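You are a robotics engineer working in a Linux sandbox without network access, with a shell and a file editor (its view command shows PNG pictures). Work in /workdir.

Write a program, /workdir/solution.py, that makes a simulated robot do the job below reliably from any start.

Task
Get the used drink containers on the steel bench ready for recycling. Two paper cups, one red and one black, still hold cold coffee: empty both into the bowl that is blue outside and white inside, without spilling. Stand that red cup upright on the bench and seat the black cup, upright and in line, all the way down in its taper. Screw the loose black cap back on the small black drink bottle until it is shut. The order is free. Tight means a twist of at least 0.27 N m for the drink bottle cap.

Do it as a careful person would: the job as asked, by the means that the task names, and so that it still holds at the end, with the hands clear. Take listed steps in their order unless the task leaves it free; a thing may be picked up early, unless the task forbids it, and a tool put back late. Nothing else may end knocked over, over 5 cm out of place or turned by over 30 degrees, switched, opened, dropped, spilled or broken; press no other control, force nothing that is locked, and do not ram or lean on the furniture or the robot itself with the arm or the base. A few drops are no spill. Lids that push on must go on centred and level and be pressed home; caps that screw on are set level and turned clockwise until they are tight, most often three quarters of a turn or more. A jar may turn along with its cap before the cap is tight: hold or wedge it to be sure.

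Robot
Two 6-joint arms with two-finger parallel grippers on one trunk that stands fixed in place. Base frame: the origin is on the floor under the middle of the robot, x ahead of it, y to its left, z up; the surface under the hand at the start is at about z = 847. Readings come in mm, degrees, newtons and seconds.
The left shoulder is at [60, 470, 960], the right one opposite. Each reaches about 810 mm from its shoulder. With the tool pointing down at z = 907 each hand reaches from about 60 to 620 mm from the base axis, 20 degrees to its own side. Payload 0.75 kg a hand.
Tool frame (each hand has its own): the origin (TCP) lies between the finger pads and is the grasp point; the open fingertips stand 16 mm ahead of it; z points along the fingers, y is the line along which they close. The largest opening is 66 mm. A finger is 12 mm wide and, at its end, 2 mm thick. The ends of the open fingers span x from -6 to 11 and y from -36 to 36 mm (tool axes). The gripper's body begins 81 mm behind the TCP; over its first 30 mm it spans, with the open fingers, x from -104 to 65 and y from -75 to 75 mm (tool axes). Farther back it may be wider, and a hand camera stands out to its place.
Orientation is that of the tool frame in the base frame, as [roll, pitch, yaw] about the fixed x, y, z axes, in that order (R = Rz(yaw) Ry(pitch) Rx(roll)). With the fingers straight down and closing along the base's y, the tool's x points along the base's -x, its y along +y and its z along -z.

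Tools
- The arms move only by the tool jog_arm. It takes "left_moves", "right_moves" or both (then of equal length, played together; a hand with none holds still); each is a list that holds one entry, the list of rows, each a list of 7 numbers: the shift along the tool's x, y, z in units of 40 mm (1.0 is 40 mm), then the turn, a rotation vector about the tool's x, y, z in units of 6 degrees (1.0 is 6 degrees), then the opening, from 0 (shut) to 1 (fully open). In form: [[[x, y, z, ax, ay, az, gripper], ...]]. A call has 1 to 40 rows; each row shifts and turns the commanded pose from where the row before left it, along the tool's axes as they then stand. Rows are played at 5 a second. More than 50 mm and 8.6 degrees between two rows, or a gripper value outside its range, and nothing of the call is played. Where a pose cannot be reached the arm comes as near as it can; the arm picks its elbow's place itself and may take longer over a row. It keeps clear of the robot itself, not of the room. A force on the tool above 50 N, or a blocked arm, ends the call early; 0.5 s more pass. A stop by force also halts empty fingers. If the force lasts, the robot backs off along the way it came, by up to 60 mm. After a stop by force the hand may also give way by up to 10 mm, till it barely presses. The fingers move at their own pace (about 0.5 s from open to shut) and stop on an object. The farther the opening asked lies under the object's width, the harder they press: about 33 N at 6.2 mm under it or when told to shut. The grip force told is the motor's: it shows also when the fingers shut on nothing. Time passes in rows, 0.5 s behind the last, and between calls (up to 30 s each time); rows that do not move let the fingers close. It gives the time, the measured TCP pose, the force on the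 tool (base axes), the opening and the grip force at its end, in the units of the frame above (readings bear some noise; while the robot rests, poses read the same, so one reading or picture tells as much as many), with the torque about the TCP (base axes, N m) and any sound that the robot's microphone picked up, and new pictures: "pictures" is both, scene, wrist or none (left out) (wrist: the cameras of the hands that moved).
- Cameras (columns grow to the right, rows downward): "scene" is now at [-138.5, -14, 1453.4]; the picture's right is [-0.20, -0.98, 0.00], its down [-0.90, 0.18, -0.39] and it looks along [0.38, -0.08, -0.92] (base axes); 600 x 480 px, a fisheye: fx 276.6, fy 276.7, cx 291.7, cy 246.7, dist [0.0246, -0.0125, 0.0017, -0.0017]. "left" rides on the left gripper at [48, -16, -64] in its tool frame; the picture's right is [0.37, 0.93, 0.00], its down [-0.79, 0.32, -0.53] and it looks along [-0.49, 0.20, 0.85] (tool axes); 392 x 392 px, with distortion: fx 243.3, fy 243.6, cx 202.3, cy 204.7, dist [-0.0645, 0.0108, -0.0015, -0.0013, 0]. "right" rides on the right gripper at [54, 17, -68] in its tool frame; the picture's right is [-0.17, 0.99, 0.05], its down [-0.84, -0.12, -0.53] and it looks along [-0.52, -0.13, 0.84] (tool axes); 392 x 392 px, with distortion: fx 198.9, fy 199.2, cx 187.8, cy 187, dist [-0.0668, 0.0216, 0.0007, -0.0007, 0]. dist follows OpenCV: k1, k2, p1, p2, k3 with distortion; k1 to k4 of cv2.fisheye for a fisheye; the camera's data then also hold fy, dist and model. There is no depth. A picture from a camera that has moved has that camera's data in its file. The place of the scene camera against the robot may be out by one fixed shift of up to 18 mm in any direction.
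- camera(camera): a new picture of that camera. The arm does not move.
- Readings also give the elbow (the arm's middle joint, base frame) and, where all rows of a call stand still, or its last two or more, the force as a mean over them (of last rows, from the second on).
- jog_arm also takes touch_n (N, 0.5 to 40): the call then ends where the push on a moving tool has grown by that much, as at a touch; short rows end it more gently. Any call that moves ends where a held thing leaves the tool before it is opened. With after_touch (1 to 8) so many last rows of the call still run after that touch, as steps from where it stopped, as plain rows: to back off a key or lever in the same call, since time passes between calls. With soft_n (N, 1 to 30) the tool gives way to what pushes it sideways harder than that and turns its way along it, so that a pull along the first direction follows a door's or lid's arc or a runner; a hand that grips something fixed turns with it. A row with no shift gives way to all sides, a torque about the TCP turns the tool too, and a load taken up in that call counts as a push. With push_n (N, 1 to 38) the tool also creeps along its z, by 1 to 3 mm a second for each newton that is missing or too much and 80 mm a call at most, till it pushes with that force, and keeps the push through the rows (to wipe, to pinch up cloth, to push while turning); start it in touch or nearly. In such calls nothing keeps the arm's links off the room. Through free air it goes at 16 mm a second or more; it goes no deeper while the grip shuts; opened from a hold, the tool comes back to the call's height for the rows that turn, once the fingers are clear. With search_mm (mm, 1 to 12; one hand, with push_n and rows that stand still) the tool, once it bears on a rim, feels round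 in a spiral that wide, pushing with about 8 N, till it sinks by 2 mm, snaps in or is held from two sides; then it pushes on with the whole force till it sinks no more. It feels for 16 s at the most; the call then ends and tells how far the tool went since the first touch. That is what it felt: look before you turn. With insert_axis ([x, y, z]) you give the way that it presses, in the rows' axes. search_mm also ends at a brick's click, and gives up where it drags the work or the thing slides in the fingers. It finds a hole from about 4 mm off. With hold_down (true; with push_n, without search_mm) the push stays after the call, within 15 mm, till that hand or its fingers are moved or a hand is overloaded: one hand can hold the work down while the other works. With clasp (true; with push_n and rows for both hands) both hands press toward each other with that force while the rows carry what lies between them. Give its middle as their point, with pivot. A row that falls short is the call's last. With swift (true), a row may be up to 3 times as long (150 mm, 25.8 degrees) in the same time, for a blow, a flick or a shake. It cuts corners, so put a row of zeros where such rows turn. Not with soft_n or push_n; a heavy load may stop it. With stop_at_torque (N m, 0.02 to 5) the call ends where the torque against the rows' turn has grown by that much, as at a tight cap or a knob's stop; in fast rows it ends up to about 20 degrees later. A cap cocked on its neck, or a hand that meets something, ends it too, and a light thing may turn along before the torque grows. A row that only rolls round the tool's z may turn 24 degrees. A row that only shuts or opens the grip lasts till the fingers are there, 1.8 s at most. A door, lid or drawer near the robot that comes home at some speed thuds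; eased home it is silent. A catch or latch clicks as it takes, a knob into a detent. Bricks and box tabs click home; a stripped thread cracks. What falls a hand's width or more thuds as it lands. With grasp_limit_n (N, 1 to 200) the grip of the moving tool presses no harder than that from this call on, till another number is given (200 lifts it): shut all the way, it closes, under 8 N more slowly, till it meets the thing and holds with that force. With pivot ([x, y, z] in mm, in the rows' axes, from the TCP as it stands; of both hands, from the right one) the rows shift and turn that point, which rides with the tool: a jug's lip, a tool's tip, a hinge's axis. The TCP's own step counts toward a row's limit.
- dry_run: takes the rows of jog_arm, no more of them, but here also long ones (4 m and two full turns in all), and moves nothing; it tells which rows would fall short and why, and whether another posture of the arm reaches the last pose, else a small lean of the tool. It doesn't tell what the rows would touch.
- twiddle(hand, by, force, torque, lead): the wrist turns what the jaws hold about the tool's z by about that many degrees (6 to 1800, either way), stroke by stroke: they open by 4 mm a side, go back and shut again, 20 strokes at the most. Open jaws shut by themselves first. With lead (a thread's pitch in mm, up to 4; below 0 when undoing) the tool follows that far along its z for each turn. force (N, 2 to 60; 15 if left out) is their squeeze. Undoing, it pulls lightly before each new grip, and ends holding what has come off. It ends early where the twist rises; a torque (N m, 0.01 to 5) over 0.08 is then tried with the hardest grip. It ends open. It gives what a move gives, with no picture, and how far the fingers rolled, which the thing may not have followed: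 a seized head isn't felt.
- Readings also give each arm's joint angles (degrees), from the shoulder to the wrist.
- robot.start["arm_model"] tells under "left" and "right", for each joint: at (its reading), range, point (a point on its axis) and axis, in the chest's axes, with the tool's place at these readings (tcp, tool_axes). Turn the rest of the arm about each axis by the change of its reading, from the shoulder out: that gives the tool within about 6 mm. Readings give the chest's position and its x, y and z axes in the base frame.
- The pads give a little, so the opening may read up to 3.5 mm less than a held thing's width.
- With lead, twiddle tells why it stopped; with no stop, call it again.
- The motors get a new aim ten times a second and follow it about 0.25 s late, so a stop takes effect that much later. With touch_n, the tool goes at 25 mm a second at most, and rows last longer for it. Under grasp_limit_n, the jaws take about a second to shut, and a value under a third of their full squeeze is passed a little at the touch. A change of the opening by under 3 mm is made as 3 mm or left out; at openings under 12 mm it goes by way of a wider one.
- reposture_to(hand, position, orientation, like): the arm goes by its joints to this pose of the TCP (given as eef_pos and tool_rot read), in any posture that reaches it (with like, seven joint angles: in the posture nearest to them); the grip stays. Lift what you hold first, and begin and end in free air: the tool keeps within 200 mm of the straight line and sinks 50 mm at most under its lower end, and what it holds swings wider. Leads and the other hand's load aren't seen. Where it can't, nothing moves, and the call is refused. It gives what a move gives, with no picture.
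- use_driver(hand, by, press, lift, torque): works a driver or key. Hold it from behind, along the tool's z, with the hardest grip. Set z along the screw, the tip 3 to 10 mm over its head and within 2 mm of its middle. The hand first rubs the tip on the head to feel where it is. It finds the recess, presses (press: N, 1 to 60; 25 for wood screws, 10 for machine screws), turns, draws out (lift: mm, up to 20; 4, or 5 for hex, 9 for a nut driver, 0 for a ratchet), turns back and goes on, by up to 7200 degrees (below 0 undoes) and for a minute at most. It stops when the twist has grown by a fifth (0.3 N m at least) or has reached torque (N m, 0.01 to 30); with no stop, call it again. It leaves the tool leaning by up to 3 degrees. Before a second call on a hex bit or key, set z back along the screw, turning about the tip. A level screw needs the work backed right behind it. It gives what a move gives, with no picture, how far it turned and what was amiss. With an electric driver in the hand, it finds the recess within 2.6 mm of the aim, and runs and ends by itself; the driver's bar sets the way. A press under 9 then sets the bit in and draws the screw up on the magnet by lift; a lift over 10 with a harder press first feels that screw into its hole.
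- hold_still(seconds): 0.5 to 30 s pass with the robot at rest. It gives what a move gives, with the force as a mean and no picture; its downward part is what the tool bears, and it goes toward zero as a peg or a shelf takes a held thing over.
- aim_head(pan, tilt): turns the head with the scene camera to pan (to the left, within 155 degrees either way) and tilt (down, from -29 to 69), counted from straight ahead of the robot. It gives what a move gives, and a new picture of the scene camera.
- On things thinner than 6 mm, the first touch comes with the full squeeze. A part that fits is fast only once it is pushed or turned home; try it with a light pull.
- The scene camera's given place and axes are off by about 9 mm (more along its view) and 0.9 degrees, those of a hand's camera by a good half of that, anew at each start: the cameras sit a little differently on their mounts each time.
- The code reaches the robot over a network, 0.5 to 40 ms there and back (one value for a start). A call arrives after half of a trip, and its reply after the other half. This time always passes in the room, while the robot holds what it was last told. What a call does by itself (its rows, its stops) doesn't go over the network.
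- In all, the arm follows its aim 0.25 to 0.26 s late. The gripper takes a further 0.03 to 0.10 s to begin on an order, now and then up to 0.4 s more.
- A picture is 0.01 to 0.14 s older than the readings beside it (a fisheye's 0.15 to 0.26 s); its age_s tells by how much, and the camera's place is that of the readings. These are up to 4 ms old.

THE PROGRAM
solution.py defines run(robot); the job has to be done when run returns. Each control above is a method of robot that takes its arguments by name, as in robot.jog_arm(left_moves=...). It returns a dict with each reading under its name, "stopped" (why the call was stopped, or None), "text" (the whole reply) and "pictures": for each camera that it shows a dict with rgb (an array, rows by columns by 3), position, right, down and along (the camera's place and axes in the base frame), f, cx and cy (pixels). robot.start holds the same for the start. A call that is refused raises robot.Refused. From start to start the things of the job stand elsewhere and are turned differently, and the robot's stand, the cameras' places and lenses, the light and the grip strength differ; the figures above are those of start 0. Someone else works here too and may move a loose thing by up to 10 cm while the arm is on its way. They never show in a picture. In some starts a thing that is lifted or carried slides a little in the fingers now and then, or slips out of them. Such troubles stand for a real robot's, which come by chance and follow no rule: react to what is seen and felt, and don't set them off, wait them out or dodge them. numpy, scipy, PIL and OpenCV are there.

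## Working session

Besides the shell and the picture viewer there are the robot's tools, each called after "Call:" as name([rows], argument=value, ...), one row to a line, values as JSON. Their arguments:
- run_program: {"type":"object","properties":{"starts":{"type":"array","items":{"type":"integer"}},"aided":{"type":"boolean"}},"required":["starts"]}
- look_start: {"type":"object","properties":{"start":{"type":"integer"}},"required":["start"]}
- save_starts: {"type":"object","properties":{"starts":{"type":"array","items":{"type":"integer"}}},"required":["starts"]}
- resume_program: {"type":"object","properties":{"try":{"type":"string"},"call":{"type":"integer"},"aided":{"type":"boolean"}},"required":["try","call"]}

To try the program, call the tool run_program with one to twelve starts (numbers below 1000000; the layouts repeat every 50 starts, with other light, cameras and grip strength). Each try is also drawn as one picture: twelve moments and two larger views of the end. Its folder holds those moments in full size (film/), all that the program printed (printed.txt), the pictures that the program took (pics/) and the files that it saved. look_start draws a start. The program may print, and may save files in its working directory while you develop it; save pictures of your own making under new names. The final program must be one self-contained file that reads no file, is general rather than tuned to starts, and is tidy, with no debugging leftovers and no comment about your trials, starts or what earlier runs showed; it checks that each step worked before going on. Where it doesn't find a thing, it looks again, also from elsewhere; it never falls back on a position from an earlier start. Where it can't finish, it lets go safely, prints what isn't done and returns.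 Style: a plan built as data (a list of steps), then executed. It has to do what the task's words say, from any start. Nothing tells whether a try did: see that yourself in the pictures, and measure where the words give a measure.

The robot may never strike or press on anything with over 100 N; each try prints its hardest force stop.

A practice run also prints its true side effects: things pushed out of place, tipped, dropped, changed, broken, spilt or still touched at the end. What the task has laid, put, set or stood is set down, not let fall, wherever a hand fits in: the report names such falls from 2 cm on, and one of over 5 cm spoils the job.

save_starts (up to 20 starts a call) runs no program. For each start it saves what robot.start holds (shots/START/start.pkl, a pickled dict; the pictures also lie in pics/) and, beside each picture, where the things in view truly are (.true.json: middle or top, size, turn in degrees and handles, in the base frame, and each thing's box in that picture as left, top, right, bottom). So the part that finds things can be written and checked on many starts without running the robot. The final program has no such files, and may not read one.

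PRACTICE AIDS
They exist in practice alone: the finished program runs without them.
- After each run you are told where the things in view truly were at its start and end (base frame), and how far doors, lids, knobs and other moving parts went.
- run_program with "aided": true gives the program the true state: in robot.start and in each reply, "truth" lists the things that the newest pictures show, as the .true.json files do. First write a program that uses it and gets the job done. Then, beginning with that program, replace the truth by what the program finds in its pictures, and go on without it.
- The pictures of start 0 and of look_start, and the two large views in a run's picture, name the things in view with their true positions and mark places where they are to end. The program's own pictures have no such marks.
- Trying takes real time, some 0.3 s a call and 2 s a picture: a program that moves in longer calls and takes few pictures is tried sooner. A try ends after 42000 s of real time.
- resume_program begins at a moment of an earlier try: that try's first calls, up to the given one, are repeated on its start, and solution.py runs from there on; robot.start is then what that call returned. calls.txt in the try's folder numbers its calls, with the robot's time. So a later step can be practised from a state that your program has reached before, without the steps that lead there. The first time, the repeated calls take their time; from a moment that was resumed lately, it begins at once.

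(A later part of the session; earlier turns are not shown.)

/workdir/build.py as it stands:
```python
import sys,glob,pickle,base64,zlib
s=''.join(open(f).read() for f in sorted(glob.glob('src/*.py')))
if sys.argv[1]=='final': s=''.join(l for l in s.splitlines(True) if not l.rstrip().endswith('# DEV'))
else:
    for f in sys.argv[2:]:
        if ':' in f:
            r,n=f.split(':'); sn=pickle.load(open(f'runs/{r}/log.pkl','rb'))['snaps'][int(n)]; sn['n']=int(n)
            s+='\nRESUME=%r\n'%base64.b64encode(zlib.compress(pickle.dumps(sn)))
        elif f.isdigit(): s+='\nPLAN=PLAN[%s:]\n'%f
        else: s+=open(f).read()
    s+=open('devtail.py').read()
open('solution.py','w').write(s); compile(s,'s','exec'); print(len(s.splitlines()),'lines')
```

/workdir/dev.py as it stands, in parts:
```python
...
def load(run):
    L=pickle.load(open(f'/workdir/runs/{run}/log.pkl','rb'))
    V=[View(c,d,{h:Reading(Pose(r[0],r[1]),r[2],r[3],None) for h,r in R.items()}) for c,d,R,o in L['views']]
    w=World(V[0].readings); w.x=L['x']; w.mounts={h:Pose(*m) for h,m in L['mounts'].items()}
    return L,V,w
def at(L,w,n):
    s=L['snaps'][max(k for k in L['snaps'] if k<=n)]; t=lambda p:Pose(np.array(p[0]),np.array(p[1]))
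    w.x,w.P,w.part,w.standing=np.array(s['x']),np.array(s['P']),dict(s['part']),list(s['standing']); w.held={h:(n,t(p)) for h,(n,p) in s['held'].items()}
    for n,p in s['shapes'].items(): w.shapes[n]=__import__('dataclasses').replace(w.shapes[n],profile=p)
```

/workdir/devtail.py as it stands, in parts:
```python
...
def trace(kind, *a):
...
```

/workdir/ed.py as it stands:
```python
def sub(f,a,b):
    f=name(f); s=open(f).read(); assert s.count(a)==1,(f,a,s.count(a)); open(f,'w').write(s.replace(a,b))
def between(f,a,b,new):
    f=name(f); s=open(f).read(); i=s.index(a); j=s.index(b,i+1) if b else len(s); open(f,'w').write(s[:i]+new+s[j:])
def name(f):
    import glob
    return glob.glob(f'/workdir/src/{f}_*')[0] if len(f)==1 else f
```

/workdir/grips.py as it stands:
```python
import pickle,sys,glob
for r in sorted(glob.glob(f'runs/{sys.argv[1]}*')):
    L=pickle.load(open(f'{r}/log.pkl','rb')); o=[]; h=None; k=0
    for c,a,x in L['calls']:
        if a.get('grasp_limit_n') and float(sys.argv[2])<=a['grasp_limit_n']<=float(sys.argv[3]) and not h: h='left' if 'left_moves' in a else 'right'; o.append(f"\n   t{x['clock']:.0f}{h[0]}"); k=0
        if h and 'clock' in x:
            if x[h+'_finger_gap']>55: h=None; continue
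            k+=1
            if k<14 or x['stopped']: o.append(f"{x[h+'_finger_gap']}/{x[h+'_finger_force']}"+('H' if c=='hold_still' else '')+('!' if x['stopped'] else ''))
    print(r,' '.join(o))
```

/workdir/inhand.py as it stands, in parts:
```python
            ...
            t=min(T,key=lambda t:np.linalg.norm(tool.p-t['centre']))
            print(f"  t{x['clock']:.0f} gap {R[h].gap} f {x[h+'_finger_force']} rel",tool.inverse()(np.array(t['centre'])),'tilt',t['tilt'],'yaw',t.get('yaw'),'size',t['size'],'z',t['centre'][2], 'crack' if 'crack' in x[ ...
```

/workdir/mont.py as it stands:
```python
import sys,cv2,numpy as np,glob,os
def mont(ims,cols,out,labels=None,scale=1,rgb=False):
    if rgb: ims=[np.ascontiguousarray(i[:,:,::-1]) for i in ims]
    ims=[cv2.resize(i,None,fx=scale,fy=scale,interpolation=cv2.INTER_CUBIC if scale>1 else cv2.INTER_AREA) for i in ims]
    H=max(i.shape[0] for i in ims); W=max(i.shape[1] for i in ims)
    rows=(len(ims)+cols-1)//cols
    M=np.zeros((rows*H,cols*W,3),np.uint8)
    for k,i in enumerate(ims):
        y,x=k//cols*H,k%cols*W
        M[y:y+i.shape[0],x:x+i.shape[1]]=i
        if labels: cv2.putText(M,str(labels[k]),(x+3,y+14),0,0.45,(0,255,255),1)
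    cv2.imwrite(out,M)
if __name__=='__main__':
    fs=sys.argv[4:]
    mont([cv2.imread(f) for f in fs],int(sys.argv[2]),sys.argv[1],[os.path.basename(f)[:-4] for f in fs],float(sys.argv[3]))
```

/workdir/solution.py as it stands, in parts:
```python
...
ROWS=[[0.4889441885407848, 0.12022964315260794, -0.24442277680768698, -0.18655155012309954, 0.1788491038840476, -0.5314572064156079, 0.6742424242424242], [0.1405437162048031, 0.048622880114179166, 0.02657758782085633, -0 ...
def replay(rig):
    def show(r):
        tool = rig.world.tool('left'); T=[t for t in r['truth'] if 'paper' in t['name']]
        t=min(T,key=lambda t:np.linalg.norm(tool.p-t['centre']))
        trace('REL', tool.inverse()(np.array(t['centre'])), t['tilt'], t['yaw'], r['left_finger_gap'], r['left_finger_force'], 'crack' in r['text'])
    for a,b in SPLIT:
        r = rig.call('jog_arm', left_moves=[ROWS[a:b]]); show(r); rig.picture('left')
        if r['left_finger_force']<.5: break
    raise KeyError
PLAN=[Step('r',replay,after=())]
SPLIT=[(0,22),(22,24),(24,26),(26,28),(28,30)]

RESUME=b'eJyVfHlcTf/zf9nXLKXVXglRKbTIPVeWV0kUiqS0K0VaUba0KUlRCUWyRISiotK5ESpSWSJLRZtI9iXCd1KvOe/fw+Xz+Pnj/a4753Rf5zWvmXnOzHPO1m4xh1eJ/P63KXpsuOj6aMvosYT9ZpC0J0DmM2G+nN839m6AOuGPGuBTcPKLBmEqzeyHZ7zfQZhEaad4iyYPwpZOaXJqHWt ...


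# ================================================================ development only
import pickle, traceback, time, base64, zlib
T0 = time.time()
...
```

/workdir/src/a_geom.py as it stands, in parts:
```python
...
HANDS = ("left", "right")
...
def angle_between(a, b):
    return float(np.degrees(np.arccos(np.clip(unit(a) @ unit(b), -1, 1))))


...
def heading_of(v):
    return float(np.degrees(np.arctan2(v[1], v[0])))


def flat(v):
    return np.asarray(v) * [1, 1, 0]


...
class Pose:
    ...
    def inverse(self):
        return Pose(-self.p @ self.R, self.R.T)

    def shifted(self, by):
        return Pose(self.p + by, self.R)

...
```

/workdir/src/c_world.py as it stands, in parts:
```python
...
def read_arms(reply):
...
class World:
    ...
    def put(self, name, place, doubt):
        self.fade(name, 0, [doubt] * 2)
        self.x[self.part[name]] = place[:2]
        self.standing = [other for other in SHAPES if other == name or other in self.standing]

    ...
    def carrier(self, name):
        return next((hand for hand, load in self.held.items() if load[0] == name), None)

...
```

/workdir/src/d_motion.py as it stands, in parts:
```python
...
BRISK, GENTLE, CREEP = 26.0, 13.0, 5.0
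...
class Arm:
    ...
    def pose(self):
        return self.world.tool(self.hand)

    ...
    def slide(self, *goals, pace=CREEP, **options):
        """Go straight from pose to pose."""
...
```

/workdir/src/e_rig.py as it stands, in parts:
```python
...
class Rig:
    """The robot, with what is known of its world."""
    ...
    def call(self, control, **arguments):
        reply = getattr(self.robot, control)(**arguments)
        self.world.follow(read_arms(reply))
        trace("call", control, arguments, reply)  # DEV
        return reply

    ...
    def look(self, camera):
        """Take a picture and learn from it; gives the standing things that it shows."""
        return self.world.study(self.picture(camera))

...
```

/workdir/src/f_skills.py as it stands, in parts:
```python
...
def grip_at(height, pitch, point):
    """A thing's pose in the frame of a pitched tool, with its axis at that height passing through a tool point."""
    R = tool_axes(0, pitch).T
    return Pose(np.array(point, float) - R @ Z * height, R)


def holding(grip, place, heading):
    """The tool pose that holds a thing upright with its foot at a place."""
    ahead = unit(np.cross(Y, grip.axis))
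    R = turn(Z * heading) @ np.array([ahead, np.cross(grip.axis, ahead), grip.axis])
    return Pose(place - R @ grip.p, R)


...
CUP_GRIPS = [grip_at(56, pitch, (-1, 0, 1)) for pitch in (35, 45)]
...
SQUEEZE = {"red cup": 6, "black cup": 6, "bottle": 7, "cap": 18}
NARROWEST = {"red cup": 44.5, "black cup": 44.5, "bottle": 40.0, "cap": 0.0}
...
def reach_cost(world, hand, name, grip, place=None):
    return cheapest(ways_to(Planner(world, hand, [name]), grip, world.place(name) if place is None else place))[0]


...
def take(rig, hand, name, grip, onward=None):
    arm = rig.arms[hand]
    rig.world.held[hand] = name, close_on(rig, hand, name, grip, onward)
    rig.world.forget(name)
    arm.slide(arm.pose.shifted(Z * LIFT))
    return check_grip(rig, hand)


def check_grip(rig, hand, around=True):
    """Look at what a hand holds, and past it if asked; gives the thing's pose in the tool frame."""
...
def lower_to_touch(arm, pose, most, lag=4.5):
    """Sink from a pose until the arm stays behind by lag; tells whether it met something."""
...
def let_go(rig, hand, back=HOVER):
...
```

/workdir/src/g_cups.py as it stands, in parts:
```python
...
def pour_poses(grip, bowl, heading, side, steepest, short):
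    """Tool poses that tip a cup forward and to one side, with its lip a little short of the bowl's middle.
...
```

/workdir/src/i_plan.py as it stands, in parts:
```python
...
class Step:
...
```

View /workdir/tmp/a.png

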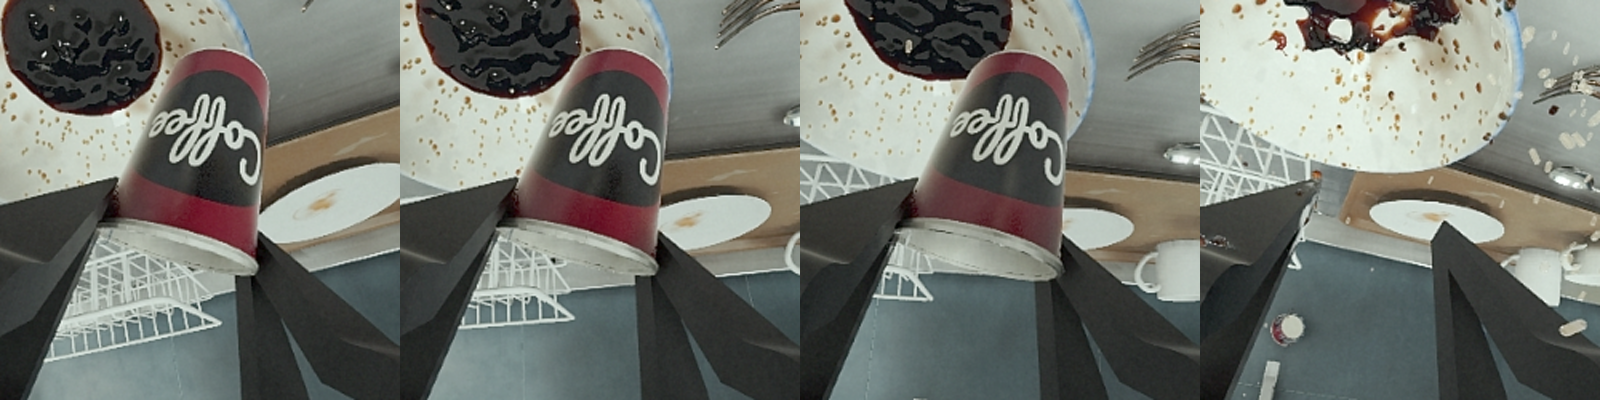

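```bash
cd /workdir
for s in 3 4 5 9; do grep -B3 "STEP.*empty the black" runs/021_start$s/out.txt | grep -E "STEP| c[0-9]+ t" | tail -2 | cut -c1-40; done
cat > exp_tail.py <<'E'

def shake(rig):
    world = rig.world; name = 'red cup'
    def rel(r):
        tool = world.tool(hand); t = min([t for t in r['truth'] if 'paper' in t['name']], key=lambda t: np.linalg.norm(tool.p - t['centre']))
        return f"{r[hand + '_finger_gap']}/{r[hand + '_finger_force']}", tool.inverse()(np.array(t['centre'])), t['tilt'], (t['yaw'] - heading_of(tool.axis) + 180) % 360 - 180
    last = lambda: [c[2] for c in DEVS['calls'] if 'clock' in c[2]][-1]
    for height, depth, gap, limit, n in VARIANTS:
        grip = grip_at(height, 35, (0, 0, depth))
        hand = min(HANDS, key=lambda h: reach_cost(world, h, name, grip)); arm = rig.arms[hand]
        SQUEEZE[name], NARROWEST[name] = limit, gap
        for k in range(n):
            place = world.place(name)
            g = take(rig, hand, name, grip); a = rel(last()); heading = heading_of(arm.pose.axis)
            poses = pour_poses(g, place - Z * 55, heading, 1 if k % 2 else -1, 58, 0)
            poses = [p.shifted(flat(arm.pose.p - poses[0].p)) for p in poses]
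            fs = []
            for _ in range(2):
                arm.slide(*poses, pace=BRISK); fs.append(rel(last())[0])
                arm.slide(*poses[::-1], pace=BRISK); fs.append(rel(last())[0])
                if last()[hand + '_finger_force'] < .25 and np.linalg.norm(rel(last())[1] - a[1]) > 15: trace('LOST', height, depth, gap, limit, a[0], fs); return
            above = holding(g, place + Z * 6, heading + 5)
            arm.slide(above); b = rel(last())
            trace('SHAKE', height, depth, gap, limit, a[0], ' '.join(fs), b[1] - a[1], 'tilt', b[2], 'yaw', round(a[3]), round(b[3] - a[3]))
            lower_to_touch(arm, above, 14); world.put(name, (arm.pose @ g).p, 4.0); let_go(rig, hand); rig.look(hand)
TRIES = 1
VARIANTS = [(44, -3, 45.5, 8, 7), (56, 1, 48.5, 8, 7), (44, -3, 0, 6, 6), (56, 1, 0, 6, 7)]
PLAN = [Step("a", shake, after=())]
E
```

```text
  c70 t140 w688/33 reposture_to l 0r {'h
STEP 70 empty the black cup
  c59 t138 w691/33 reposture_to r 0r {'h
STEP 59 empty the black cup
  c67 t126 w626/23 reposture_to r 0r {'h
STEP 67 empty the black cup
  c71 t132 w663/22 reposture_to l 0r {'h
STEP 71 empty the black cup
```

```bash
cd /workdir && python3 build.py dev exp_tail.py 021_start4:59
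```

```text
1804 lines
```

Call:
resume_program(try="021_start4", call=59, aided=true)

```text
start 4: the program ran to its end; ended at 2246 s after 1008 calls; force stops 0; side effects: litter cup tipped; spilled 34 ml or g; something was spilt; picture: runs/024_start4/film.png
truly, at the start (base frame, mm): used paper cup middle [323.0, -223.0, 873.0], turned -6.0 degrees; used bowl middle [500.0, 40.0, 878.0], turned -1.0 degrees; steel bench top top [687.0, 345.0, 844.0], turned -96.0 degrees; used paper cup middle [327.0, 11.0, 873.0], turned 40.0 degrees; empty drink bottle middle [455.0, -241.0, 925.0], turned 110.0 degrees; drink bottle cap middle [397.0, -208.0, 850.0], turned -155.0 degrees; used fork middle [501.0, 252.0, 855.0], turned -67.0 degrees
truly, at the end (base frame, mm): used paper cup middle [493.0, -56.0, 873.0], turned 129.0 degrees; used bowl middle [513.0, 82.0, 878.0], turned 0.0 degrees; steel bench top top [687.0, 345.0, 844.0], turned -96.0 degrees; used paper cup middle [366.0, 305.0, 868.0], turned -70.0 degrees; empty drink bottle middle [455.0, -241.0, 925.0], turned 110.0 degrees; drink bottle cap middle [397.0, -208.0, 850.0], turned -155.0 degrees; used fork middle [501.0, 252.0, 855.0], turned -67.0 degrees
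truly, parts that move: steel bench drawer slides from 0 (shut) to 605 (open) mm: 0 at the start, 0 to 0 on the way, 0 at the end
All steps are done.
```

```bash
cd /workdir; grep -E "SHAKE|LOST|Trouble|heard" runs/024*/out.txt | cut -c1-170
```

```text
 SHAKE 44 -3 45.50 8 44.4/1.9 44.4/1.4 44.4/2.0 44.4/1.5 44.4/1.6 [-1.3  0.1 -0.0] tilt 5 yaw -1 -1
 SHAKE 44 -3 45.50 8 45.8/1.1 45.6/1.1 45.6/1.0 45.6/0.5 45.6/0.4 [ 0.4 -0.3  0.5] tilt 0 yaw 4 0
 SHAKE 44 -3 45.50 8 44.3/1.6 44.3/2.0 44.3/1.3 44.3/2.0 44.3/1.9 [-0.9 -0.0 -0.9] tilt 4 yaw 6 -1
 SHAKE 44 -3 45.50 8 44.8/2.1 44.8/1.8 44.8/1.5 44.8/1.8 44.8/1.8 [-0.2  0.8  0.2] tilt 1 yaw 6 0
 SHAKE 44 -3 45.50 8 45.4/1.6 45.4/1.3 45.4/1.9 45.4/1.2 45.4/1.4 [-0.8  0.4 -0.5] tilt 5 yaw 6 -2
 SHAKE 44 -3 45.50 8 45.3/1.7 45.3/1.9 45.3/1.8 45.3/1.6 45.3/1.8 [ 0.6  0.1 -0.2] tilt 2 yaw 4 0
 SHAKE 44 -3 45.50 8 45.6/1.4 45.6/0.7 45.6/1.4 45.6/1.5 45.6/0.9 [-0.4 -0.3  0.2] tilt 1 yaw 12 -1
 SHAKE 56 1 48.50 8 47.7/1.6 47.7/1.5 47.7/1.5 47.7/1.7 47.7/1.0 [-0.8  0.7 -0.1] tilt 5 yaw 22 -1
 SHAKE 56 1 48.50 8 47.6/1.7 47.6/1.5 47.5/1.9 47.6/1.8 47.5/1.8 [0.2 1.2 0.3] tilt 2 yaw 18 -1
 SHAKE 56 1 48.50 8 48.7/1.5 48.7/0.9 48.6/0.5 48.6/1.2 48.6/1.3 [-0.4  0.8 -2.5] tilt 1 yaw 26 0
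 SHAKE 56 1 48.50 8 48.6/1.4 48.6/1.3 48.6/1.2 48.6/1.1 48.6/1.8 [0.4 1.0 0.0] tilt 1 yaw 31 0
 SHAKE 56 1 48.50 8 48.6/1.1 48.6/1.2 48.6/0.8 48.6/1.0 48.5/0.7 [-0.4 -2.2 -4.5] tilt 7 yaw 34 0
 SHAKE 56 1 48.50 8 48.3/1.0 48.3/1.7 48.3/1.7 48.3/1.7 48.3/2.0 [-0.3 -0.2 -0.4] tilt 1 yaw 56 -1
 SHAKE 56 1 48.50 8 47.9/1.8 47.9/1.5 47.9/1.9 47.9/1.4 47.9/2.1 [-0.8  0.4 -0.1] tilt 2 yaw 59 0
 SHAKE 44 -3 0 6 42.6/3.8 42.6/4.1 42.6/3.5 42.6/3.8 42.6/3.8 [ 0.1 -0.3 -0.8] tilt 1 yaw 55 0
 SHAKE 44 -3 0 6 42.4/3.4 42.4/4.2 42.4/3.7 42.4/3.6 42.4/3.4 [0.1 0.5 0.4] tilt 1 yaw 61 0
 SHAKE 44 -3 0 6 41.1/4.0 41.0/4.1 41.0/3.9 41.0/4.1 41.0/4.0 [ 0.4 -0.1  0.2] tilt 1 yaw 67 0
 SHAKE 44 -3 0 6 41.2/3.0 41.2/3.3 41.2/3.6 41.2/3.1 41.2/3.6 [ 1.3  0.1 -0.5] tilt 1 yaw 73 -1
 SHAKE 44 -3 0 6 41.6/3.7 41.6/3.5 41.6/4.1 41.6/3.4 41.6/3.3 [-0.2 -0.9  1.2] tilt 3 yaw 78 -1
 SHAKE 44 -3 0 6 42.4/3.9 42.4/3.9 42.4/4.0 42.4/3.7 42.4/4.4 [-0.0  0.5 -1.3] tilt 1 yaw 83 0
 SHAKE 56 1 0 6 46.0/4.2 46.0/3.9 45.9/3.7 45.9/3.5 45.9/3.3 [-0.7 -0.7 -1.5] tilt 2 yaw 90 -2
 SHAKE 56 1 0 6 46.1/3.6 46.1/4.0 46.1/4.0 46.1/3.9 46.1/4.1 [-0.0  1.0  0.1] tilt 2 yaw 91 0
 SHAKE 56 1 0 6 44.9/4.3 44.9/3.7 44.9/4.1 44.9/4.2 44.9/3.8 [ 0.2  0.7 -1.0] tilt 2 yaw 95 0
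 SHAKE 56 1 0 6 45.5/3.7 45.6/4.0 45.6/3.3 45.6/3.1 45.6/4.2 [-0.3  0.5 -1.0] tilt 2 yaw 101 0
 SHAKE 56 1 0 6 45.3/3.5 45.3/3.4 45.3/3.9 45.3/3.9 45.3/4.2 [-1.2 -1.6 -2.0] tilt 0 yaw 104 0
 SHAKE 56 1 0 6 45.4/4.0 45.5/4.3 45.4/3.8 45.4/4.2 45.4/4.0 [ 0.5 -0.4 -0.3] tilt 3 yaw 107 -1
 SHAKE 56 1 0 6 45.6/4.1 45.6/3.4 44.8/3.8 44.8/3.8 44.8/3.9 [-0.7 -1.5 -2.1] tilt 2 yaw 110 -1
```

```bash
cd /workdir
python3 - <<'E'
import pickle
L=pickle.load(open('runs/021_start22/log.pkl','rb'))
c=[c for c in L['calls'] if c[2].get('stopped')][0]
open('exp_tail.py','w').write('''
ROWS=%r
def replay(rig):
    def show(r):
        tool = rig.world.tool('left'); T=[t for t in r['truth'] if 'paper' in t['name']]
        t=min(T,key=lambda t:np.linalg.norm(tool.p-t['centre']))
        trace('REL', r['clock'], tool.inverse()(np.array(t['centre'])), t['tilt'], t['yaw'], r['left_finger_gap'], r['left_finger_force'], 'crack' in r['text'])
        return r['left_finger_force']<.5
    for k in range(5):
        if show(rig.call('hold_still', seconds=2)): return
    for a,b in SPLIT:
        if show(rig.call('jog_arm', left_moves=[ROWS[a:b]])): return
    for k in range(2):
        if show(rig.call('hold_still', seconds=1)): return
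def run(robot): replay(Rig(robot))
SPLIT=[(0,22),(22,24),(24,26),(26,28),(28,30)]
'''%c[1]['left_moves'][0])
E
python3 build.py dev exp_tail.py 021_start22:49
```

```text
1792 lines
```

Call:
resume_program(try="021_start22", call=50, aided=true)

```text
start 22: the program ran to its end; ended at 106 s after 7 calls; force stops 0; side effects: litter cup tipped; litter cup broken; spilled 33 ml or g; litter cup was dropped, not set down; something was spilt; picture: runs/025_start22/film.png
truly, at the start (base frame, mm): used paper cup middle [288.0, -96.0, 886.0], turned 161.0 degrees; used bowl middle [511.0, 65.0, 891.0], turned -97.0 degrees; steel bench top top [647.0, 445.0, 857.0], turned -94.0 degrees; used paper cup middle [326.0, 157.0, 886.0], turned 4.0 degrees; empty drink bottle middle [558.0, -215.0, 938.0], turned 24.0 degrees; drink bottle cap middle [358.0, -117.0, 863.0], turned -123.0 degrees; used fork middle [522.0, 271.0, 868.0], turned -87.0 degrees
truly, at the end (base frame, mm): used paper cup middle [586.0, -36.0, 1111.0], turned -17.0 degrees; used bowl middle [512.0, 63.0, 891.0], turned -97.0 degrees; steel bench top top [647.0, 445.0, 857.0], turned -94.0 degrees; used paper cup middle [326.0, 157.0, 886.0], turned 4.0 degrees; empty drink bottle middle [558.0, -215.0, 938.0], turned 24.0 degrees; used fork middle [522.0, 271.0, 868.0], turned -87.0 degrees; drink bottle cap middle [358.0, -117.0, 863.0], turned -123.0 degrees; used plate middle [820.0, 210.0, 871.0], turned -94.0 degrees; dish rack middle [778.0, -175.0, 918.0], turned -94.0 degrees; return tray middle [816.0, 293.0, 868.0], turned -94.0 degrees; used teacup middle [759.0, 432.0, 892.0], turned -94.0 degrees
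```

```bash
cd /workdir; grep -E "REL" runs/025*/out.txt | cut -c1-150;  grep -E " c[0-9]+ t" runs/025*/out.txt | cut -c1-22 | tr '\n' ' '
```

```text
 REL 91.20 [20.1  0.1 23.7] 107 131.00 45.60 3.70 False
 REL 93.70 [20.1  0.1 23.7] 107 131.00 45.60 4.50 False
 REL 96.20 [20.1  0.1 23.7] 107 131.00 45.60 3.60 False
 REL 98.70 [20.1  0.1 23.7] 107 131.00 45.60 3.60 False
 REL 101.20 [20.2  0.1 23.6] 107 131.00 45.60 4.00 False
 REL 104.00 [15.4 -2.2 29.9] 57 95.00 45.60 3.50 True
 REL 105.60 [  31.4 -183.3  -94.6] 0 4.00 44.30 0.10 True
  c50 t91 w60/0 hold_s   c51 t94 w118/0 hold_   c52 t96 w176/0 hold_   c53 t99 w231/0 hold_   c54 t101 w289/0 hold   c55 t104 w351/0  l 2   c56 t106 w410/0  l 2 
```

```bash
cd /workdir && python3 - <<'E'
from ed import *
sub('exp_tail.py',"""    for k in range(5):
        if show(rig.call('hold_still', seconds=2)): return
""","""    for r in ROWS: r[6] = OPEN
    show(rig.call('jog_arm', left_moves=[[[0]*6+[OPEN]]]))
""")
sub('exp_tail.py',"r['left_finger_force']<.5","'crack' in r['text'] or r['stopped']")
sub('exp_tail.py',"SPLIT=[(0,22),(22,24),(24,26),(26,28),(28,30)]","SPLIT=[(0,22),(22,30)]\nOPEN=0.0")
sub('exp_tail.py',"range(2):","range(1):")
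E
python3 build.py dev exp_tail.py 021_start22:49
```

```text
1793 lines
```

Call:
resume_program(try="021_start22", call=50, aided=true)

```text
start 22: the program ran to its end; ended at 98 s after 4 calls; force stops 0; side effects: litter cup is still touched; picture: runs/026_start22/film.png
truly, at the start (base frame, mm): used paper cup middle [288.0, -96.0, 886.0], turned 161.0 degrees; used bowl middle [511.0, 65.0, 891.0], turned -97.0 degrees; steel bench top top [647.0, 445.0, 857.0], turned -94.0 degrees; used paper cup middle [326.0, 157.0, 886.0], turned 4.0 degrees; empty drink bottle middle [558.0, -215.0, 938.0], turned 24.0 degrees; drink bottle cap middle [358.0, -117.0, 863.0], turned -123.0 degrees; used fork middle [522.0, 271.0, 868.0], turned -87.0 degrees
truly, at the end (base frame, mm): used paper cup middle [483.0, 90.0, 965.0], turned -176.0 degrees; used bowl middle [511.0, 65.0, 891.0], turned -97.0 degrees; used paper cup middle [326.0, 157.0, 886.0], turned 4.0 degrees; empty drink bottle middle [558.0, -215.0, 938.0], turned 24.0 degrees; used fork middle [522.0, 271.0, 868.0], turned -87.0 degrees; drink bottle cap middle [358.0, -117.0, 863.0], turned -123.0 degrees; used plate middle [820.0, 210.0, 871.0], turned -94.0 degrees; dish rack middle [778.0, -175.0, 918.0], turned -94.0 degrees; return tray middle [816.0, 293.0, 868.0], turned -94.0 degrees
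```

```bash
cd /workdir; grep -E "REL" runs/026*/out.txt | cut -c1-150; sed -i 's/^OPEN=0.0/OPEN=48.7\/66/' exp_tail.py; python3 build.py dev exp_tail.py 021_start22:49
```

```text
 REL 89.40 [20.1  0.1 23.7] 107 131.00 45.60 3.70 False
 REL 94.30 [14.9  2.6 21.3] 27 153.00 44.60 4.00 False
 REL 96.40 [14.5  0.0 21.3] 3 -176.00 44.60 4.30 False
 REL 97.90 [14.0  0.1 22.0] 3 -176.00 44.60 4.40 False
1793 lines
```

Call:
resume_program(try="021_start22", call=50, aided=true)

```text
start 22: the program ran to its end; ended at 98 s after 4 calls; force stops 0; side effects: litter cup tipped; spilled 21 ml or g; litter cup was dropped, not set down; something was spilt; picture: runs/027_start22/film.png
truly, at the start (base frame, mm): used paper cup middle [288.0, -96.0, 886.0], turned 161.0 degrees; used bowl middle [511.0, 65.0, 891.0], turned -97.0 degrees; steel bench top top [647.0, 445.0, 857.0], turned -94.0 degrees; used paper cup middle [326.0, 157.0, 886.0], turned 4.0 degrees; empty drink bottle middle [558.0, -215.0, 938.0], turned 24.0 degrees; drink bottle cap middle [358.0, -117.0, 863.0], turned -123.0 degrees; used fork middle [522.0, 271.0, 868.0], turned -87.0 degrees
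truly, at the end (base frame, mm): used paper cup middle [905.0, 310.0, 885.0], turned 81.0 degrees; used bowl middle [511.0, 66.0, 891.0], turned -97.0 degrees; used paper cup middle [326.0, 157.0, 886.0], turned 4.0 degrees; empty drink bottle middle [558.0, -215.0, 938.0], turned 24.0 degrees; used fork middle [522.0, 271.0, 868.0], turned -87.0 degrees; drink bottle cap middle [358.0, -117.0, 863.0], turned -123.0 degrees; used plate middle [820.0, 210.0, 871.0], turned -94.0 degrees; dish rack middle [778.0, -175.0, 918.0], turned -94.0 degrees; return tray middle [816.0, 293.0, 868.0], turned -94.0 degrees
```

```bash
cd /workdir; grep -E "REL" runs/027*/out.txt | cut -c1-150
```

```text
 REL 89.90 [-34.3 -11.1  32.9] 7 101.00 48.70 0.00 False
 REL 94.80 [-26.2 -83.1  31.2] 89 -175.00 48.70 0.00 False
 REL 96.90 [ 39.4 -44.5  57.3] 43 -168.00 48.70 0.20 False
 REL 98.40 [181.0  61.9 -36.4] 0 4.00 48.70 0.10 False
```

```bash
cd /workdir
cat > relyaw.py <<'E'
from dev import *
for r in sorted(sum([glob.glob(f'runs/{a}*') for a in sys.argv[1:]],[])):
    L,V,w=load(r[5:]); C=[c for c in L['calls'] if 'clock' in c[2]]
    for i,(c,a,x) in enumerate(C):
        if a.get('grasp_limit_n')==6:
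            h='left' if 'left_moves' in a else 'right'; at(L,w,sorted(L['snaps'])[i]); R=read_arms(x); tool=w.tool(h,R)
            T=[t for t in x['truth'] if 'paper' in t['name']]
            if not T: continue
            t=min(T,key=lambda t:np.linalg.norm(tool.p-t['centre']))
            ev=[('crack' if 'crack' in y['text'] else 'left') for _,_,y in C[i:i+9] if y['stopped']]
            print(r[5:],h[0],'relyaw %.0f'%((t['yaw']-heading_of(tool.axis))%180),'pitch %.0f'%(angle_between(tool.axis,Z)-90),tool.inverse()(np.array(t['centre'])),C[i+1][2][h+'_finger_gap'],ev)
E
python3 relyaw.py 016 021 | sort -k4 -n
```

```text
021_start3 l relyaw 4 pitch 45 [18.7 -7.3 15.7] 45.2 []
016_start8 l relyaw 8 pitch 45 [23.5 -2.8 11.7] 44.9 []
021_start22 l relyaw 9 pitch 45 [14.9  1.7 22.0] 45.6 ['crack']
021_start4 r relyaw 10 pitch 45 [26.6 -9.4 10.7] 45.5 []
021_start6 l relyaw 13 pitch 45 [18.2  3.0 18.8] 46.5 []
021_start6 l relyaw 20 pitch 45 [18.2 -1.3 18.6] 46.3 ['crack']
016_start27 l relyaw 23 pitch 45 [ 4.9  5.4 29.4] 45.9 []
016_start1 r relyaw 38 pitch 45 [20.1 -5.0 16.9] 45.0 []
016_start1 r relyaw 48 pitch 35 [21.6  0.4 12.9] 45.9 []
021_start4 l relyaw 49 pitch 45 [24.2 -6.0 12.4] 45.5 []
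016_start8 l relyaw 67 pitch 35 [18.7 -7.1 19.4] 45.8 []
021_start11 l relyaw 67 pitch 45 [17.9 -1.1 15.8] 45.2 ['left']
021_start2 l relyaw 68 pitch 45 [ 8.5 -2.5 23.9] 45.1 ['crack']
021_start5 l relyaw 75 pitch 45 [19.9  3.4 20.0] 45.5 []
021_start2 l relyaw 77 pitch 45 [13.5 -0.6 19.4] 44.4 []
021_start3 l relyaw 83 pitch 45 [19.7 -6.4 14.1] 45.8 []
021_start9 l relyaw 92 pitch 45 [15.2 -4.2 20.8] 46.3 []
021_start9 l relyaw 101 pitch 45 [15.3 -4.3 20.1] 45.6 []
021_start5 r relyaw 113 pitch 35 [19.4 -2.1 20.6] 45.1 ['crack']
016_start27 l relyaw 115 pitch 45 [23.9 10.9 14.1] 45.6 []
021_start5 r relyaw 129 pitch 35 [17.6  1.8 21.6] 45.8 []
021_start2 l relyaw 137 pitch 45 [ 9.8  0.8 22.0] 45.1 []
```

```bash
cd /workdir && cat > exp_tail.py <<'E'

def use(rig, height, depth):
    CUP_GRIPS[:] = [grip_at(height, pitch, (0, 0, depth)) for pitch in (35, 45)]
for n in ('red cup', 'black cup'): SQUEEZE[n], NARROWEST[n] = 5, 0
_call = Rig.call
def _c(self, control, **a):
    r = _call(self, control, **a)
    if 'crack' in r['text'] or 'thud' in r['text']: raise SystemError
    return r
Rig.call = _c
def stop(rig): check_grip(rig, rig.world.carrier('black cup'), False); raise SystemError
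PLAN = [PLAN[0], Step('a', use, (44, -3))] + PLAN[1:3] + [Step('b', use, (37, -8)), PLAN[3], Step('c', stop)]
def attempt(rig, step): trace('step', step.what); step.action(rig, *step.arguments); return True
_r = run
def run(robot):
    try: _r(robot)
    except (SystemError, Trouble) as e: trace('Trouble', e)
E
python3 build.py dev exp_tail.py
```

```text
1791 lines
```

Call:
run_program(starts=[22,11,5,6,2,7,14,21,31,32], aided=true)

```text
start 22: the program ran to its end; ended at 127 s after 59 calls; force stops 0; side effects: litter cup is still touched; picture: runs/028_start22/film.png
truly, at the start (base frame, mm): used paper cup middle [288.0, -96.0, 886.0], turned 161.0 degrees; used bowl middle [511.0, 65.0, 891.0], turned -97.0 degrees; steel bench top top [647.0, 445.0, 857.0], turned -94.0 degrees; used paper cup middle [326.0, 157.0, 886.0], turned 4.0 degrees; empty drink bottle middle [558.0, -215.0, 938.0], turned 24.0 degrees; drink bottle cap middle [358.0, -117.0, 863.0], turned -123.0 degrees; used fork middle [522.0, 271.0, 868.0], turned -87.0 degrees
truly, at the end (base frame, mm): used paper cup middle [305.0, 2.0, 886.0], turned 171.0 degrees; used bowl middle [511.0, 65.0, 891.0], turned -97.0 degrees; steel bench top top [647.0, 445.0, 857.0], turned -94.0 degrees; used paper cup middle [326.0, 157.0, 886.0], turned 4.0 degrees; empty drink bottle middle [558.0, -215.0, 938.0], turned 24.0 degrees; drink bottle cap middle [358.0, -117.0, 863.0], turned -123.0 degrees; used fork middle [522.0, 271.0, 868.0], turned -87.0 degrees; used teaspoon middle [627.0, 319.0, 864.0], turned -97.0 degrees

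start 11: the program ran to its end; ended at 191 s after 96 calls; force stops 0; side effects: litter cup is still touched; picture: runs/028_start11/film.png
truly, at the start (base frame, mm): used paper cup middle [515.0, 90.0, 882.0], turned 68.0 degrees; used bowl middle [535.0, 267.0, 887.0], turned 169.0 degrees; steel bench top top [617.0, 669.0, 853.0], turned -85.0 degrees; used paper cup middle [369.0, 197.0, 882.0], turned 166.0 degrees; empty drink bottle middle [542.0, -8.0, 934.0], turned 54.0 degrees; drink bottle cap middle [434.0, 49.0, 859.0], turned -137.0 degrees
truly, at the end (base frame, mm): used paper cup middle [511.0, 87.0, 882.0], turned 67.0 degrees; used bowl middle [535.0, 267.0, 887.0], turned 169.0 degrees; steel bench top top [617.0, 669.0, 853.0], turned -85.0 degrees; used paper cup middle [501.0, 276.0, 963.0], turned 174.0 degrees; empty drink bottle middle [542.0, -8.0, 934.0], turned 54.0 degrees; used fork middle [523.0, 469.0, 864.0], turned -83.0 degrees; used teaspoon middle [615.0, 498.0, 860.0], turned -80.0 degrees; drink bottle cap middle [434.0, 49.0, 859.0], turned -137.0 degrees; dish rack middle [847.0, 80.0, 916.0], turned -85.0 degrees; used plate middle [827.0, 504.0, 867.0], turned -80.0 degrees; return tray middle [803.0, 581.0, 863.0], turned -80.0 degrees
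truly, parts that move: steel bench drawer slides from 0 (shut) to 605 (open) mm: 0 at the start, 0 to 0 on the way, 0 at the end

start 5: the program ran to its end; ended at 113 s after 54 calls; force stops 0; side effects: litter cup is still touched; picture: runs/028_start5/film.png
truly, at the start (base frame, mm): used paper cup middle [440.0, 13.0, 884.0], turned 141.0 degrees; used bowl middle [567.0, -59.0, 889.0], turned -98.0 degrees; steel bench top top [639.0, 445.0, 855.0], turned -84.0 degrees; used paper cup middle [445.0, 196.0, 884.0], turned 158.0 degrees; empty drink bottle middle [529.0, -199.0, 936.0], turned -80.0 degrees; drink bottle cap middle [470.0, -166.0, 861.0], turned -105.0 degrees
truly, at the end (base frame, mm): used paper cup middle [404.0, 3.0, 884.0], turned 155.0 degrees; used bowl middle [567.0, -59.0, 889.0], turned -98.0 degrees; steel bench top top [639.0, 445.0, 855.0], turned -84.0 degrees; used paper cup middle [445.0, 196.0, 884.0], turned 158.0 degrees; empty drink bottle middle [529.0, -199.0, 936.0], turned -80.0 degrees; drink bottle cap middle [470.0, -166.0, 861.0], turned -105.0 degrees; used fork middle [551.0, 248.0, 866.0], turned -88.0 degrees; used teaspoon middle [640.0, 296.0, 862.0], turned -76.0 degrees

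start 6: the program ran to its end; ended at 114 s after 52 calls; force stops 0; side effects: litter cup is still touched; picture: runs/028_start6/film.png
truly, at the start (base frame, mm): used paper cup middle [269.0, 52.0, 885.0], turned -170.0 degrees; used bowl middle [451.0, 71.0, 890.0], turned 112.0 degrees; steel bench top top [613.0, 487.0, 856.0], turned -89.0 degrees; used paper cup middle [352.0, 268.0, 885.0], turned 105.0 degrees; empty drink bottle middle [307.0, -66.0, 937.0], turned 150.0 degrees; used fork middle [438.0, 398.0, 867.0], turned -108.0 degrees; drink bottle cap middle [384.0, -96.0, 862.0], turned -92.0 degrees; used teaspoon middle [538.0, 414.0, 863.0], turned -98.0 degrees
truly, at the end (base frame, mm): used paper cup middle [266.0, 50.0, 885.0], turned 178.0 degrees; used bowl middle [451.0, 71.0, 890.0], turned 112.0 degrees; steel bench top top [613.0, 487.0, 856.0], turned -89.0 degrees; used paper cup middle [352.0, 268.0, 885.0], turned 105.0 degrees; empty drink bottle middle [307.0, -66.0, 937.0], turned 150.0 degrees; drink bottle cap middle [384.0, -96.0, 862.0], turned -92.0 degrees; used fork middle [438.0, 398.0, 867.0], turned -108.0 degrees; used teaspoon middle [538.0, 414.0, 863.0], turned -98.0 degrees

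start 2: the program ran to its end; ended at 109 s after 55 calls; force stops 0; side effects: litter cup is still touched; picture: runs/028_start2/film.png
truly, at the start (base frame, mm): used paper cup middle [480.0, 131.0, 888.0], turned -131.0 degrees; used bowl middle [546.0, 9.0, 893.0], turned 122.0 degrees; steel bench top top [1023.0, 182.0, 859.0], turned -135.0 degrees; used paper cup middle [605.0, 222.0, 888.0], turned 5.0 degrees; empty drink bottle middle [455.0, -240.0, 940.0], turned -141.0 degrees; drink bottle cap middle [447.0, -66.0, 865.0], turned 169.0 degrees
truly, at the end (base frame, mm): used paper cup middle [426.0, 41.0, 889.0], turned -38.0 degrees; used bowl middle [546.0, 9.0, 893.0], turned 122.0 degrees; steel bench top top [1023.0, 182.0, 859.0], turned -135.0 degrees; used paper cup middle [605.0, 222.0, 888.0], turned 5.0 degrees; empty drink bottle middle [455.0, -240.0, 940.0], turned -141.0 degrees; drink bottle cap middle [447.0, -66.0, 865.0], turned 169.0 degrees; used fork middle [773.0, 196.0, 870.0], turned -160.0 degrees; used teaspoon middle [851.0, 160.0, 866.0], turned -157.0 degrees; dish rack middle [727.0, -285.0, 921.0], turned -136.0 degrees
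truly, parts that move: dryer start button slides from 0 (shut) to 4 (open) mm: -0 at the start, -0 to -0 on the way, -0 at the end

start 7: the program ran to its end; ended at 204 s after 106 calls; force stops 0; side effects: litter cup is still touched; picture: runs/028_start7/film.png
truly, at the start (base frame, mm): used paper cup middle [411.0, -1.0, 881.0], turned -54.0 degrees; used bowl middle [592.0, -1.0, 885.0], turned -85.0 degrees; steel bench top top [730.0, 446.0, 851.0], turned -95.0 degrees; used paper cup middle [373.0, 134.0, 881.0], turned 51.0 degrees; empty drink bottle middle [592.0, -137.0, 932.0], turned -99.0 degrees; drink bottle cap middle [437.0, -108.0, 857.0], turned -67.0 degrees
truly, at the end (base frame, mm): used paper cup middle [385.0, 26.0, 881.0], turned -45.0 degrees; used bowl middle [592.0, -1.0, 885.0], turned -85.0 degrees; steel bench top top [730.0, 446.0, 851.0], turned -95.0 degrees; used paper cup middle [583.0, 35.0, 952.0], turned 142.0 degrees; empty drink bottle middle [592.0, -137.0, 932.0], turned -99.0 degrees; drink bottle cap middle [437.0, -108.0, 857.0], turned -67.0 degrees; dish rack middle [846.0, -175.0, 916.0], turned -95.0 degrees; used plate middle [898.0, 210.0, 865.0], turned -95.0 degrees; return tray middle [896.0, 293.0, 862.0], turned -95.0 degrees
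truly, parts that move: steel bench drawer slides from 0 (shut) to 605 (open) mm: 0 at the start, 0 to 0 on the way, 0 at the end

start 14: the program ran to its end; ended at 187 s after 96 calls; force stops 0; side effects: litter cup is still touched; picture: runs/028_start14/film.png
truly, at the start (base frame, mm): used paper cup middle [450.0, -87.0, 880.0], turned 111.0 degrees; used bowl middle [611.0, -13.0, 885.0], turned -10.0 degrees; steel bench top top [744.0, 341.0, 851.0], turned -97.0 degrees; used paper cup middle [415.0, 154.0, 880.0], turned -51.0 degrees; empty drink bottle middle [523.0, -200.0, 932.0], turned -61.0 degrees; drink bottle cap middle [446.0, -212.0, 857.0], turned -43.0 degrees
truly, at the end (base frame, mm): used paper cup middle [405.0, -25.0, 880.0], turned 116.0 degrees; used bowl middle [611.0, -13.0, 885.0], turned -10.0 degrees; steel bench top top [744.0, 341.0, 851.0], turned -97.0 degrees; used paper cup middle [603.0, 25.0, 952.0], turned 28.0 degrees; empty drink bottle middle [523.0, -200.0, 932.0], turned -61.0 degrees; used fork middle [603.0, 180.0, 861.0], turned -129.0 degrees; used teaspoon middle [710.0, 193.0, 858.0], turned -89.0 degrees; drink bottle cap middle [446.0, -212.0, 857.0], turned -43.0 degrees; used plate middle [929.0, 141.0, 865.0], turned -98.0 degrees; dish rack middle [843.0, -252.0, 917.0], turned -100.0 degrees; return tray middle [929.0, 224.0, 862.0], turned -98.0 degrees; steel bench drawer middle [576.0, 362.0, 709.0], slid to 0.0 (shut 0.0, open 605.0)
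truly, parts that move: steel bench drawer slides from 0 (shut) to 605 (open) mm: 0 at the start, 0 to 0 on the way, 0 at the end

start 21: the program ran to its end; ended at 191 s after 86 calls; force stops 0; side effects: litter cup is still touched; picture: runs/028_start21/film.png
truly, at the start (base frame, mm): used paper cup middle [450.0, -40.0, 875.0], turned 89.0 degrees; used bowl middle [585.0, -35.0, 880.0], turned -89.0 degrees; steel bench top top [710.0, 409.0, 846.0], turned -95.0 degrees; used paper cup middle [446.0, 185.0, 875.0], turned -28.0 degrees; empty drink bottle middle [494.0, -268.0, 927.0], turned 177.0 degrees; drink bottle cap middle [429.0, -167.0, 852.0], turned -144.0 degrees; used fork middle [565.0, 288.0, 857.0], turned -129.0 degrees
truly, at the end (base frame, mm): used paper cup middle [404.0, 3.0, 875.0], turned 108.0 degrees; used bowl middle [585.0, -35.0, 880.0], turned -89.0 degrees; steel bench top top [710.0, 409.0, 846.0], turned -95.0 degrees; used paper cup middle [543.0, -27.0, 949.0], turned 7.0 degrees; empty drink bottle middle [494.0, -268.0, 927.0], turned 177.0 degrees; drink bottle cap middle [429.0, -167.0, 852.0], turned -144.0 degrees; used teaspoon middle [647.0, 219.0, 853.0], turned -88.0 degrees; used fork middle [565.0, 288.0, 857.0], turned -129.0 degrees; dish rack middle [834.0, -203.0, 912.0], turned -95.0 degrees; used plate middle [867.0, 184.0, 860.0], turned -91.0 degrees; return tray middle [858.0, 258.0, 857.0], turned -91.0 degrees
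truly, parts that move: steel bench drawer slides from 0 (shut) to 605 (open) mm: 0 at the start, 0 to 0 on the way, 0 at the end

start 31: the program ran to its end; ended at 129 s after 58 calls; force stops 0; side effects: litter cup is still touched; picture: runs/028_start31/film.png
truly, at the start (base frame, mm): used paper cup middle [461.0, 90.0, 870.0], turned -10.0 degrees; used bowl middle [569.0, 28.0, 874.0], turned -93.0 degrees; steel bench top top [709.0, 422.0, 840.0], turned -97.0 degrees; used paper cup middle [527.0, 269.0, 870.0], turned 104.0 degrees; empty drink bottle middle [555.0, -182.0, 921.0], turned -4.0 degrees; drink bottle cap middle [391.0, -142.0, 846.0], turned -78.0 degrees
truly, at the end (base frame, mm): used paper cup middle [442.0, 112.0, 870.0], turned -96.0 degrees; used bowl middle [569.0, 28.0, 874.0], turned -93.0 degrees; used paper cup middle [527.0, 269.0, 870.0], turned 104.0 degrees; empty drink bottle middle [555.0, -182.0, 921.0], turned -4.0 degrees; drink bottle cap middle [391.0, -142.0, 846.0], turned -78.0 degrees; steel bench drawer middle [540.0, 441.0, 699.0], slid to 0.0 (shut 0.0, open 605.0)
truly, parts that move: steel bench drawer slides from 0 (shut) to 605 (open) mm: 0 at the start, 0 to 0 on the way, 0 at the end

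start 32: the program ran to its end; ended at 195 s after 100 calls; force stops 0; side effects: litter cup is still touched; picture: runs/028_start32/film.png
truly, at the start (base frame, mm): used paper cup middle [372.0, -37.0, 887.0], turned -6.0 degrees; used bowl middle [519.0, -20.0, 892.0], turned 166.0 degrees; steel bench top top [652.0, 393.0, 858.0], turned -92.0 degrees; used paper cup middle [431.0, 179.0, 887.0], turned -70.0 degrees; empty drink bottle middle [386.0, -257.0, 939.0], turned -135.0 degrees; drink bottle cap middle [376.0, -180.0, 864.0], turned -110.0 degrees; used fork middle [478.0, 264.0, 869.0], turned -45.0 degrees
truly, at the end (base frame, mm): used paper cup middle [336.0, 20.0, 887.0], turned 7.0 degrees; used bowl middle [519.0, -20.0, 892.0], turned 166.0 degrees; used paper cup middle [486.0, 3.0, 962.0], turned -46.0 degrees; empty drink bottle middle [386.0, -257.0, 939.0], turned -135.0 degrees; drink bottle cap middle [376.0, -180.0, 864.0], turned -110.0 degrees; used fork middle [478.0, 264.0, 869.0], turned -45.0 degrees; used teaspoon middle [592.0, 287.0, 865.0], turned -90.0 degrees; dish rack middle [785.0, -197.0, 918.0], turned -95.0 degrees; used plate middle [799.0, 202.0, 872.0], turned -92.0 degrees; return tray middle [793.0, 287.0, 869.0], turned -92.0 degrees
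truly, parts that move: steel bench drawer slides from 0 (shut) to 605 (open) mm: 0 at the start, 0 to 0 on the way, 0 at the end
```

```bash
cd /workdir; python3 grips.py 028 5 5 | cut -c1-140; grep -E "Trouble .|heard|Error" runs/028*/out.txt | cut -c1-170
```

```text
runs/028_start11 
   t56l 45.1/2.3 43.9/2.6 43.9/2.6 43.9/2.7 43.9/2.1 43.9/2.7 43.9/2.7 43.9/2.3 43.9/3.1H 43.9/2.4 43.9/2.9 43.9/2.7 43.9/1.8 
   t158l 40.1/3.1 40.1/2.6 40.1/2.9 40.1/2.4 40.1/2.5 40.1/3.0 40.1/3.4H 40.1/2.4
runs/028_start14 
   t58r 44.1/2.2 42.9/2.9 42.9/3.0 42.9/3.3 42.9/3.4 42.9/2.8 42.9/2.7H 42.9/3.1 42.9/2.5 42.9/2.7 42.9/2.9 42.9/3.2 42.9/3.1 
   t148l 43.3/2.9 42.2/2.4 41.8/3.5 41.8/3.2 42.2/3.0 41.8/2.6 41.8/2.6H 41.8/3.1
runs/028_start2 
   t55l 43.2/2.9 42.0/2.5 42.0/2.9 42.0/2.7 42.0/3.0 42.0/2.7 42.0/2.9H 42.0/2.9 42.0/2.9 42.0/2.7 42.0/3.4 42.0/2.9 42.0/3.0
runs/028_start21 
   t56r 45.5/9.0 43.2/3.7 43.2/3.5 43.2/3.1 43.2/3.0 43.0/3.4 43.0/3.3H 43.0/3.4 43.0/2.5 43.0/3.0 43.0/3.1 43.0/3.1 43.0/3.0 
   t154l 41.4/2.9 40.0/2.9 40.0/3.0 38.9/3.9 38.9/4.5 38.9/4.0 38.9/4.2H 38.9/3.7
runs/028_start22 
   t59l 44.0/2.6 44.0/2.4 44.0/2.7 44.0/2.8 42.8/2.4 42.8/2.5 42.8/2.9H 42.8/2.6 42.8/2.2 42.8/2.9 42.8/2.7 42.8/3.1 42.8/3.2
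runs/028_start31 
   t60l 46.1/3.1 42.7/3.7 42.7/2.5 42.7/3.8 42.8/3.7 42.7/3.7 42.8/4.2H 42.7/3.6 42.7/3.7 42.7/3.2 42.7/4.0 42.7/4.0 42.8/4.1
runs/028_start32 
   t57r 45.2/2.1 42.0/3.2 42.0/3.5 42.0/3.7 42.0/4.0 42.0/4.1 42.0/4.4H 42.0/3.9 42.0/4.0 42.0/3.3 42.0/3.9 42.0/3.5 42.0/4.0 
   t161l 41.6/2.1 40.8/2.9 40.8/3.4 40.8/2.9 40.8/2.7 40.8/2.9 40.8/3.3H 40.8/3.2
runs/028_start5 
   t54r 45.3/2.9 44.0/3.1 44.0/3.3 44.0/2.7 42.9/3.5 42.9/3.1 42.9/3.7H 41.8/4.1 41.8/3.9 41.8/4.0 41.8/3.9 41.6/3.6 41.6/3.6
runs/028_start6 
   t55l 45.8/3.4 42.4/4.0 42.4/4.0 42.4/4.3 42.4/4.2 42.4/4.5 42.4/3.6H 42.4/4.0 42.4/4.2 42.4/4.7 42.4/3.8 42.4/3.9 42.4/4.2
runs/028_start7 
   t64l 45.4/2.6 44.3/2.6 44.3/2.5 44.3/3.0 44.3/2.9 44.3/2.5 44.3/2.5 44.3/2.9H 44.3/3.2 44.3/2.4 44.3/3.1 44.3/2.7 44.3/2.5 
   t165l 43.2/2.9 41.8/3.2 41.8/2.6 41.8/2.6 40.3/3.6 40.3/3.6 40.3/3.8 40.3/3.6H 40.3/3.1
runs/028_start2/out.txt: Trouble the red cup didn't meet the bench
runs/028_start22/out.txt: Trouble the red cup didn't meet the bench
runs/028_start31/out.txt: Trouble the red cup didn't meet the bench
runs/028_start5/out.txt: Trouble the red cup didn't meet the bench
runs/028_start6/out.txt: Trouble the red cup didn't meet the bench
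```

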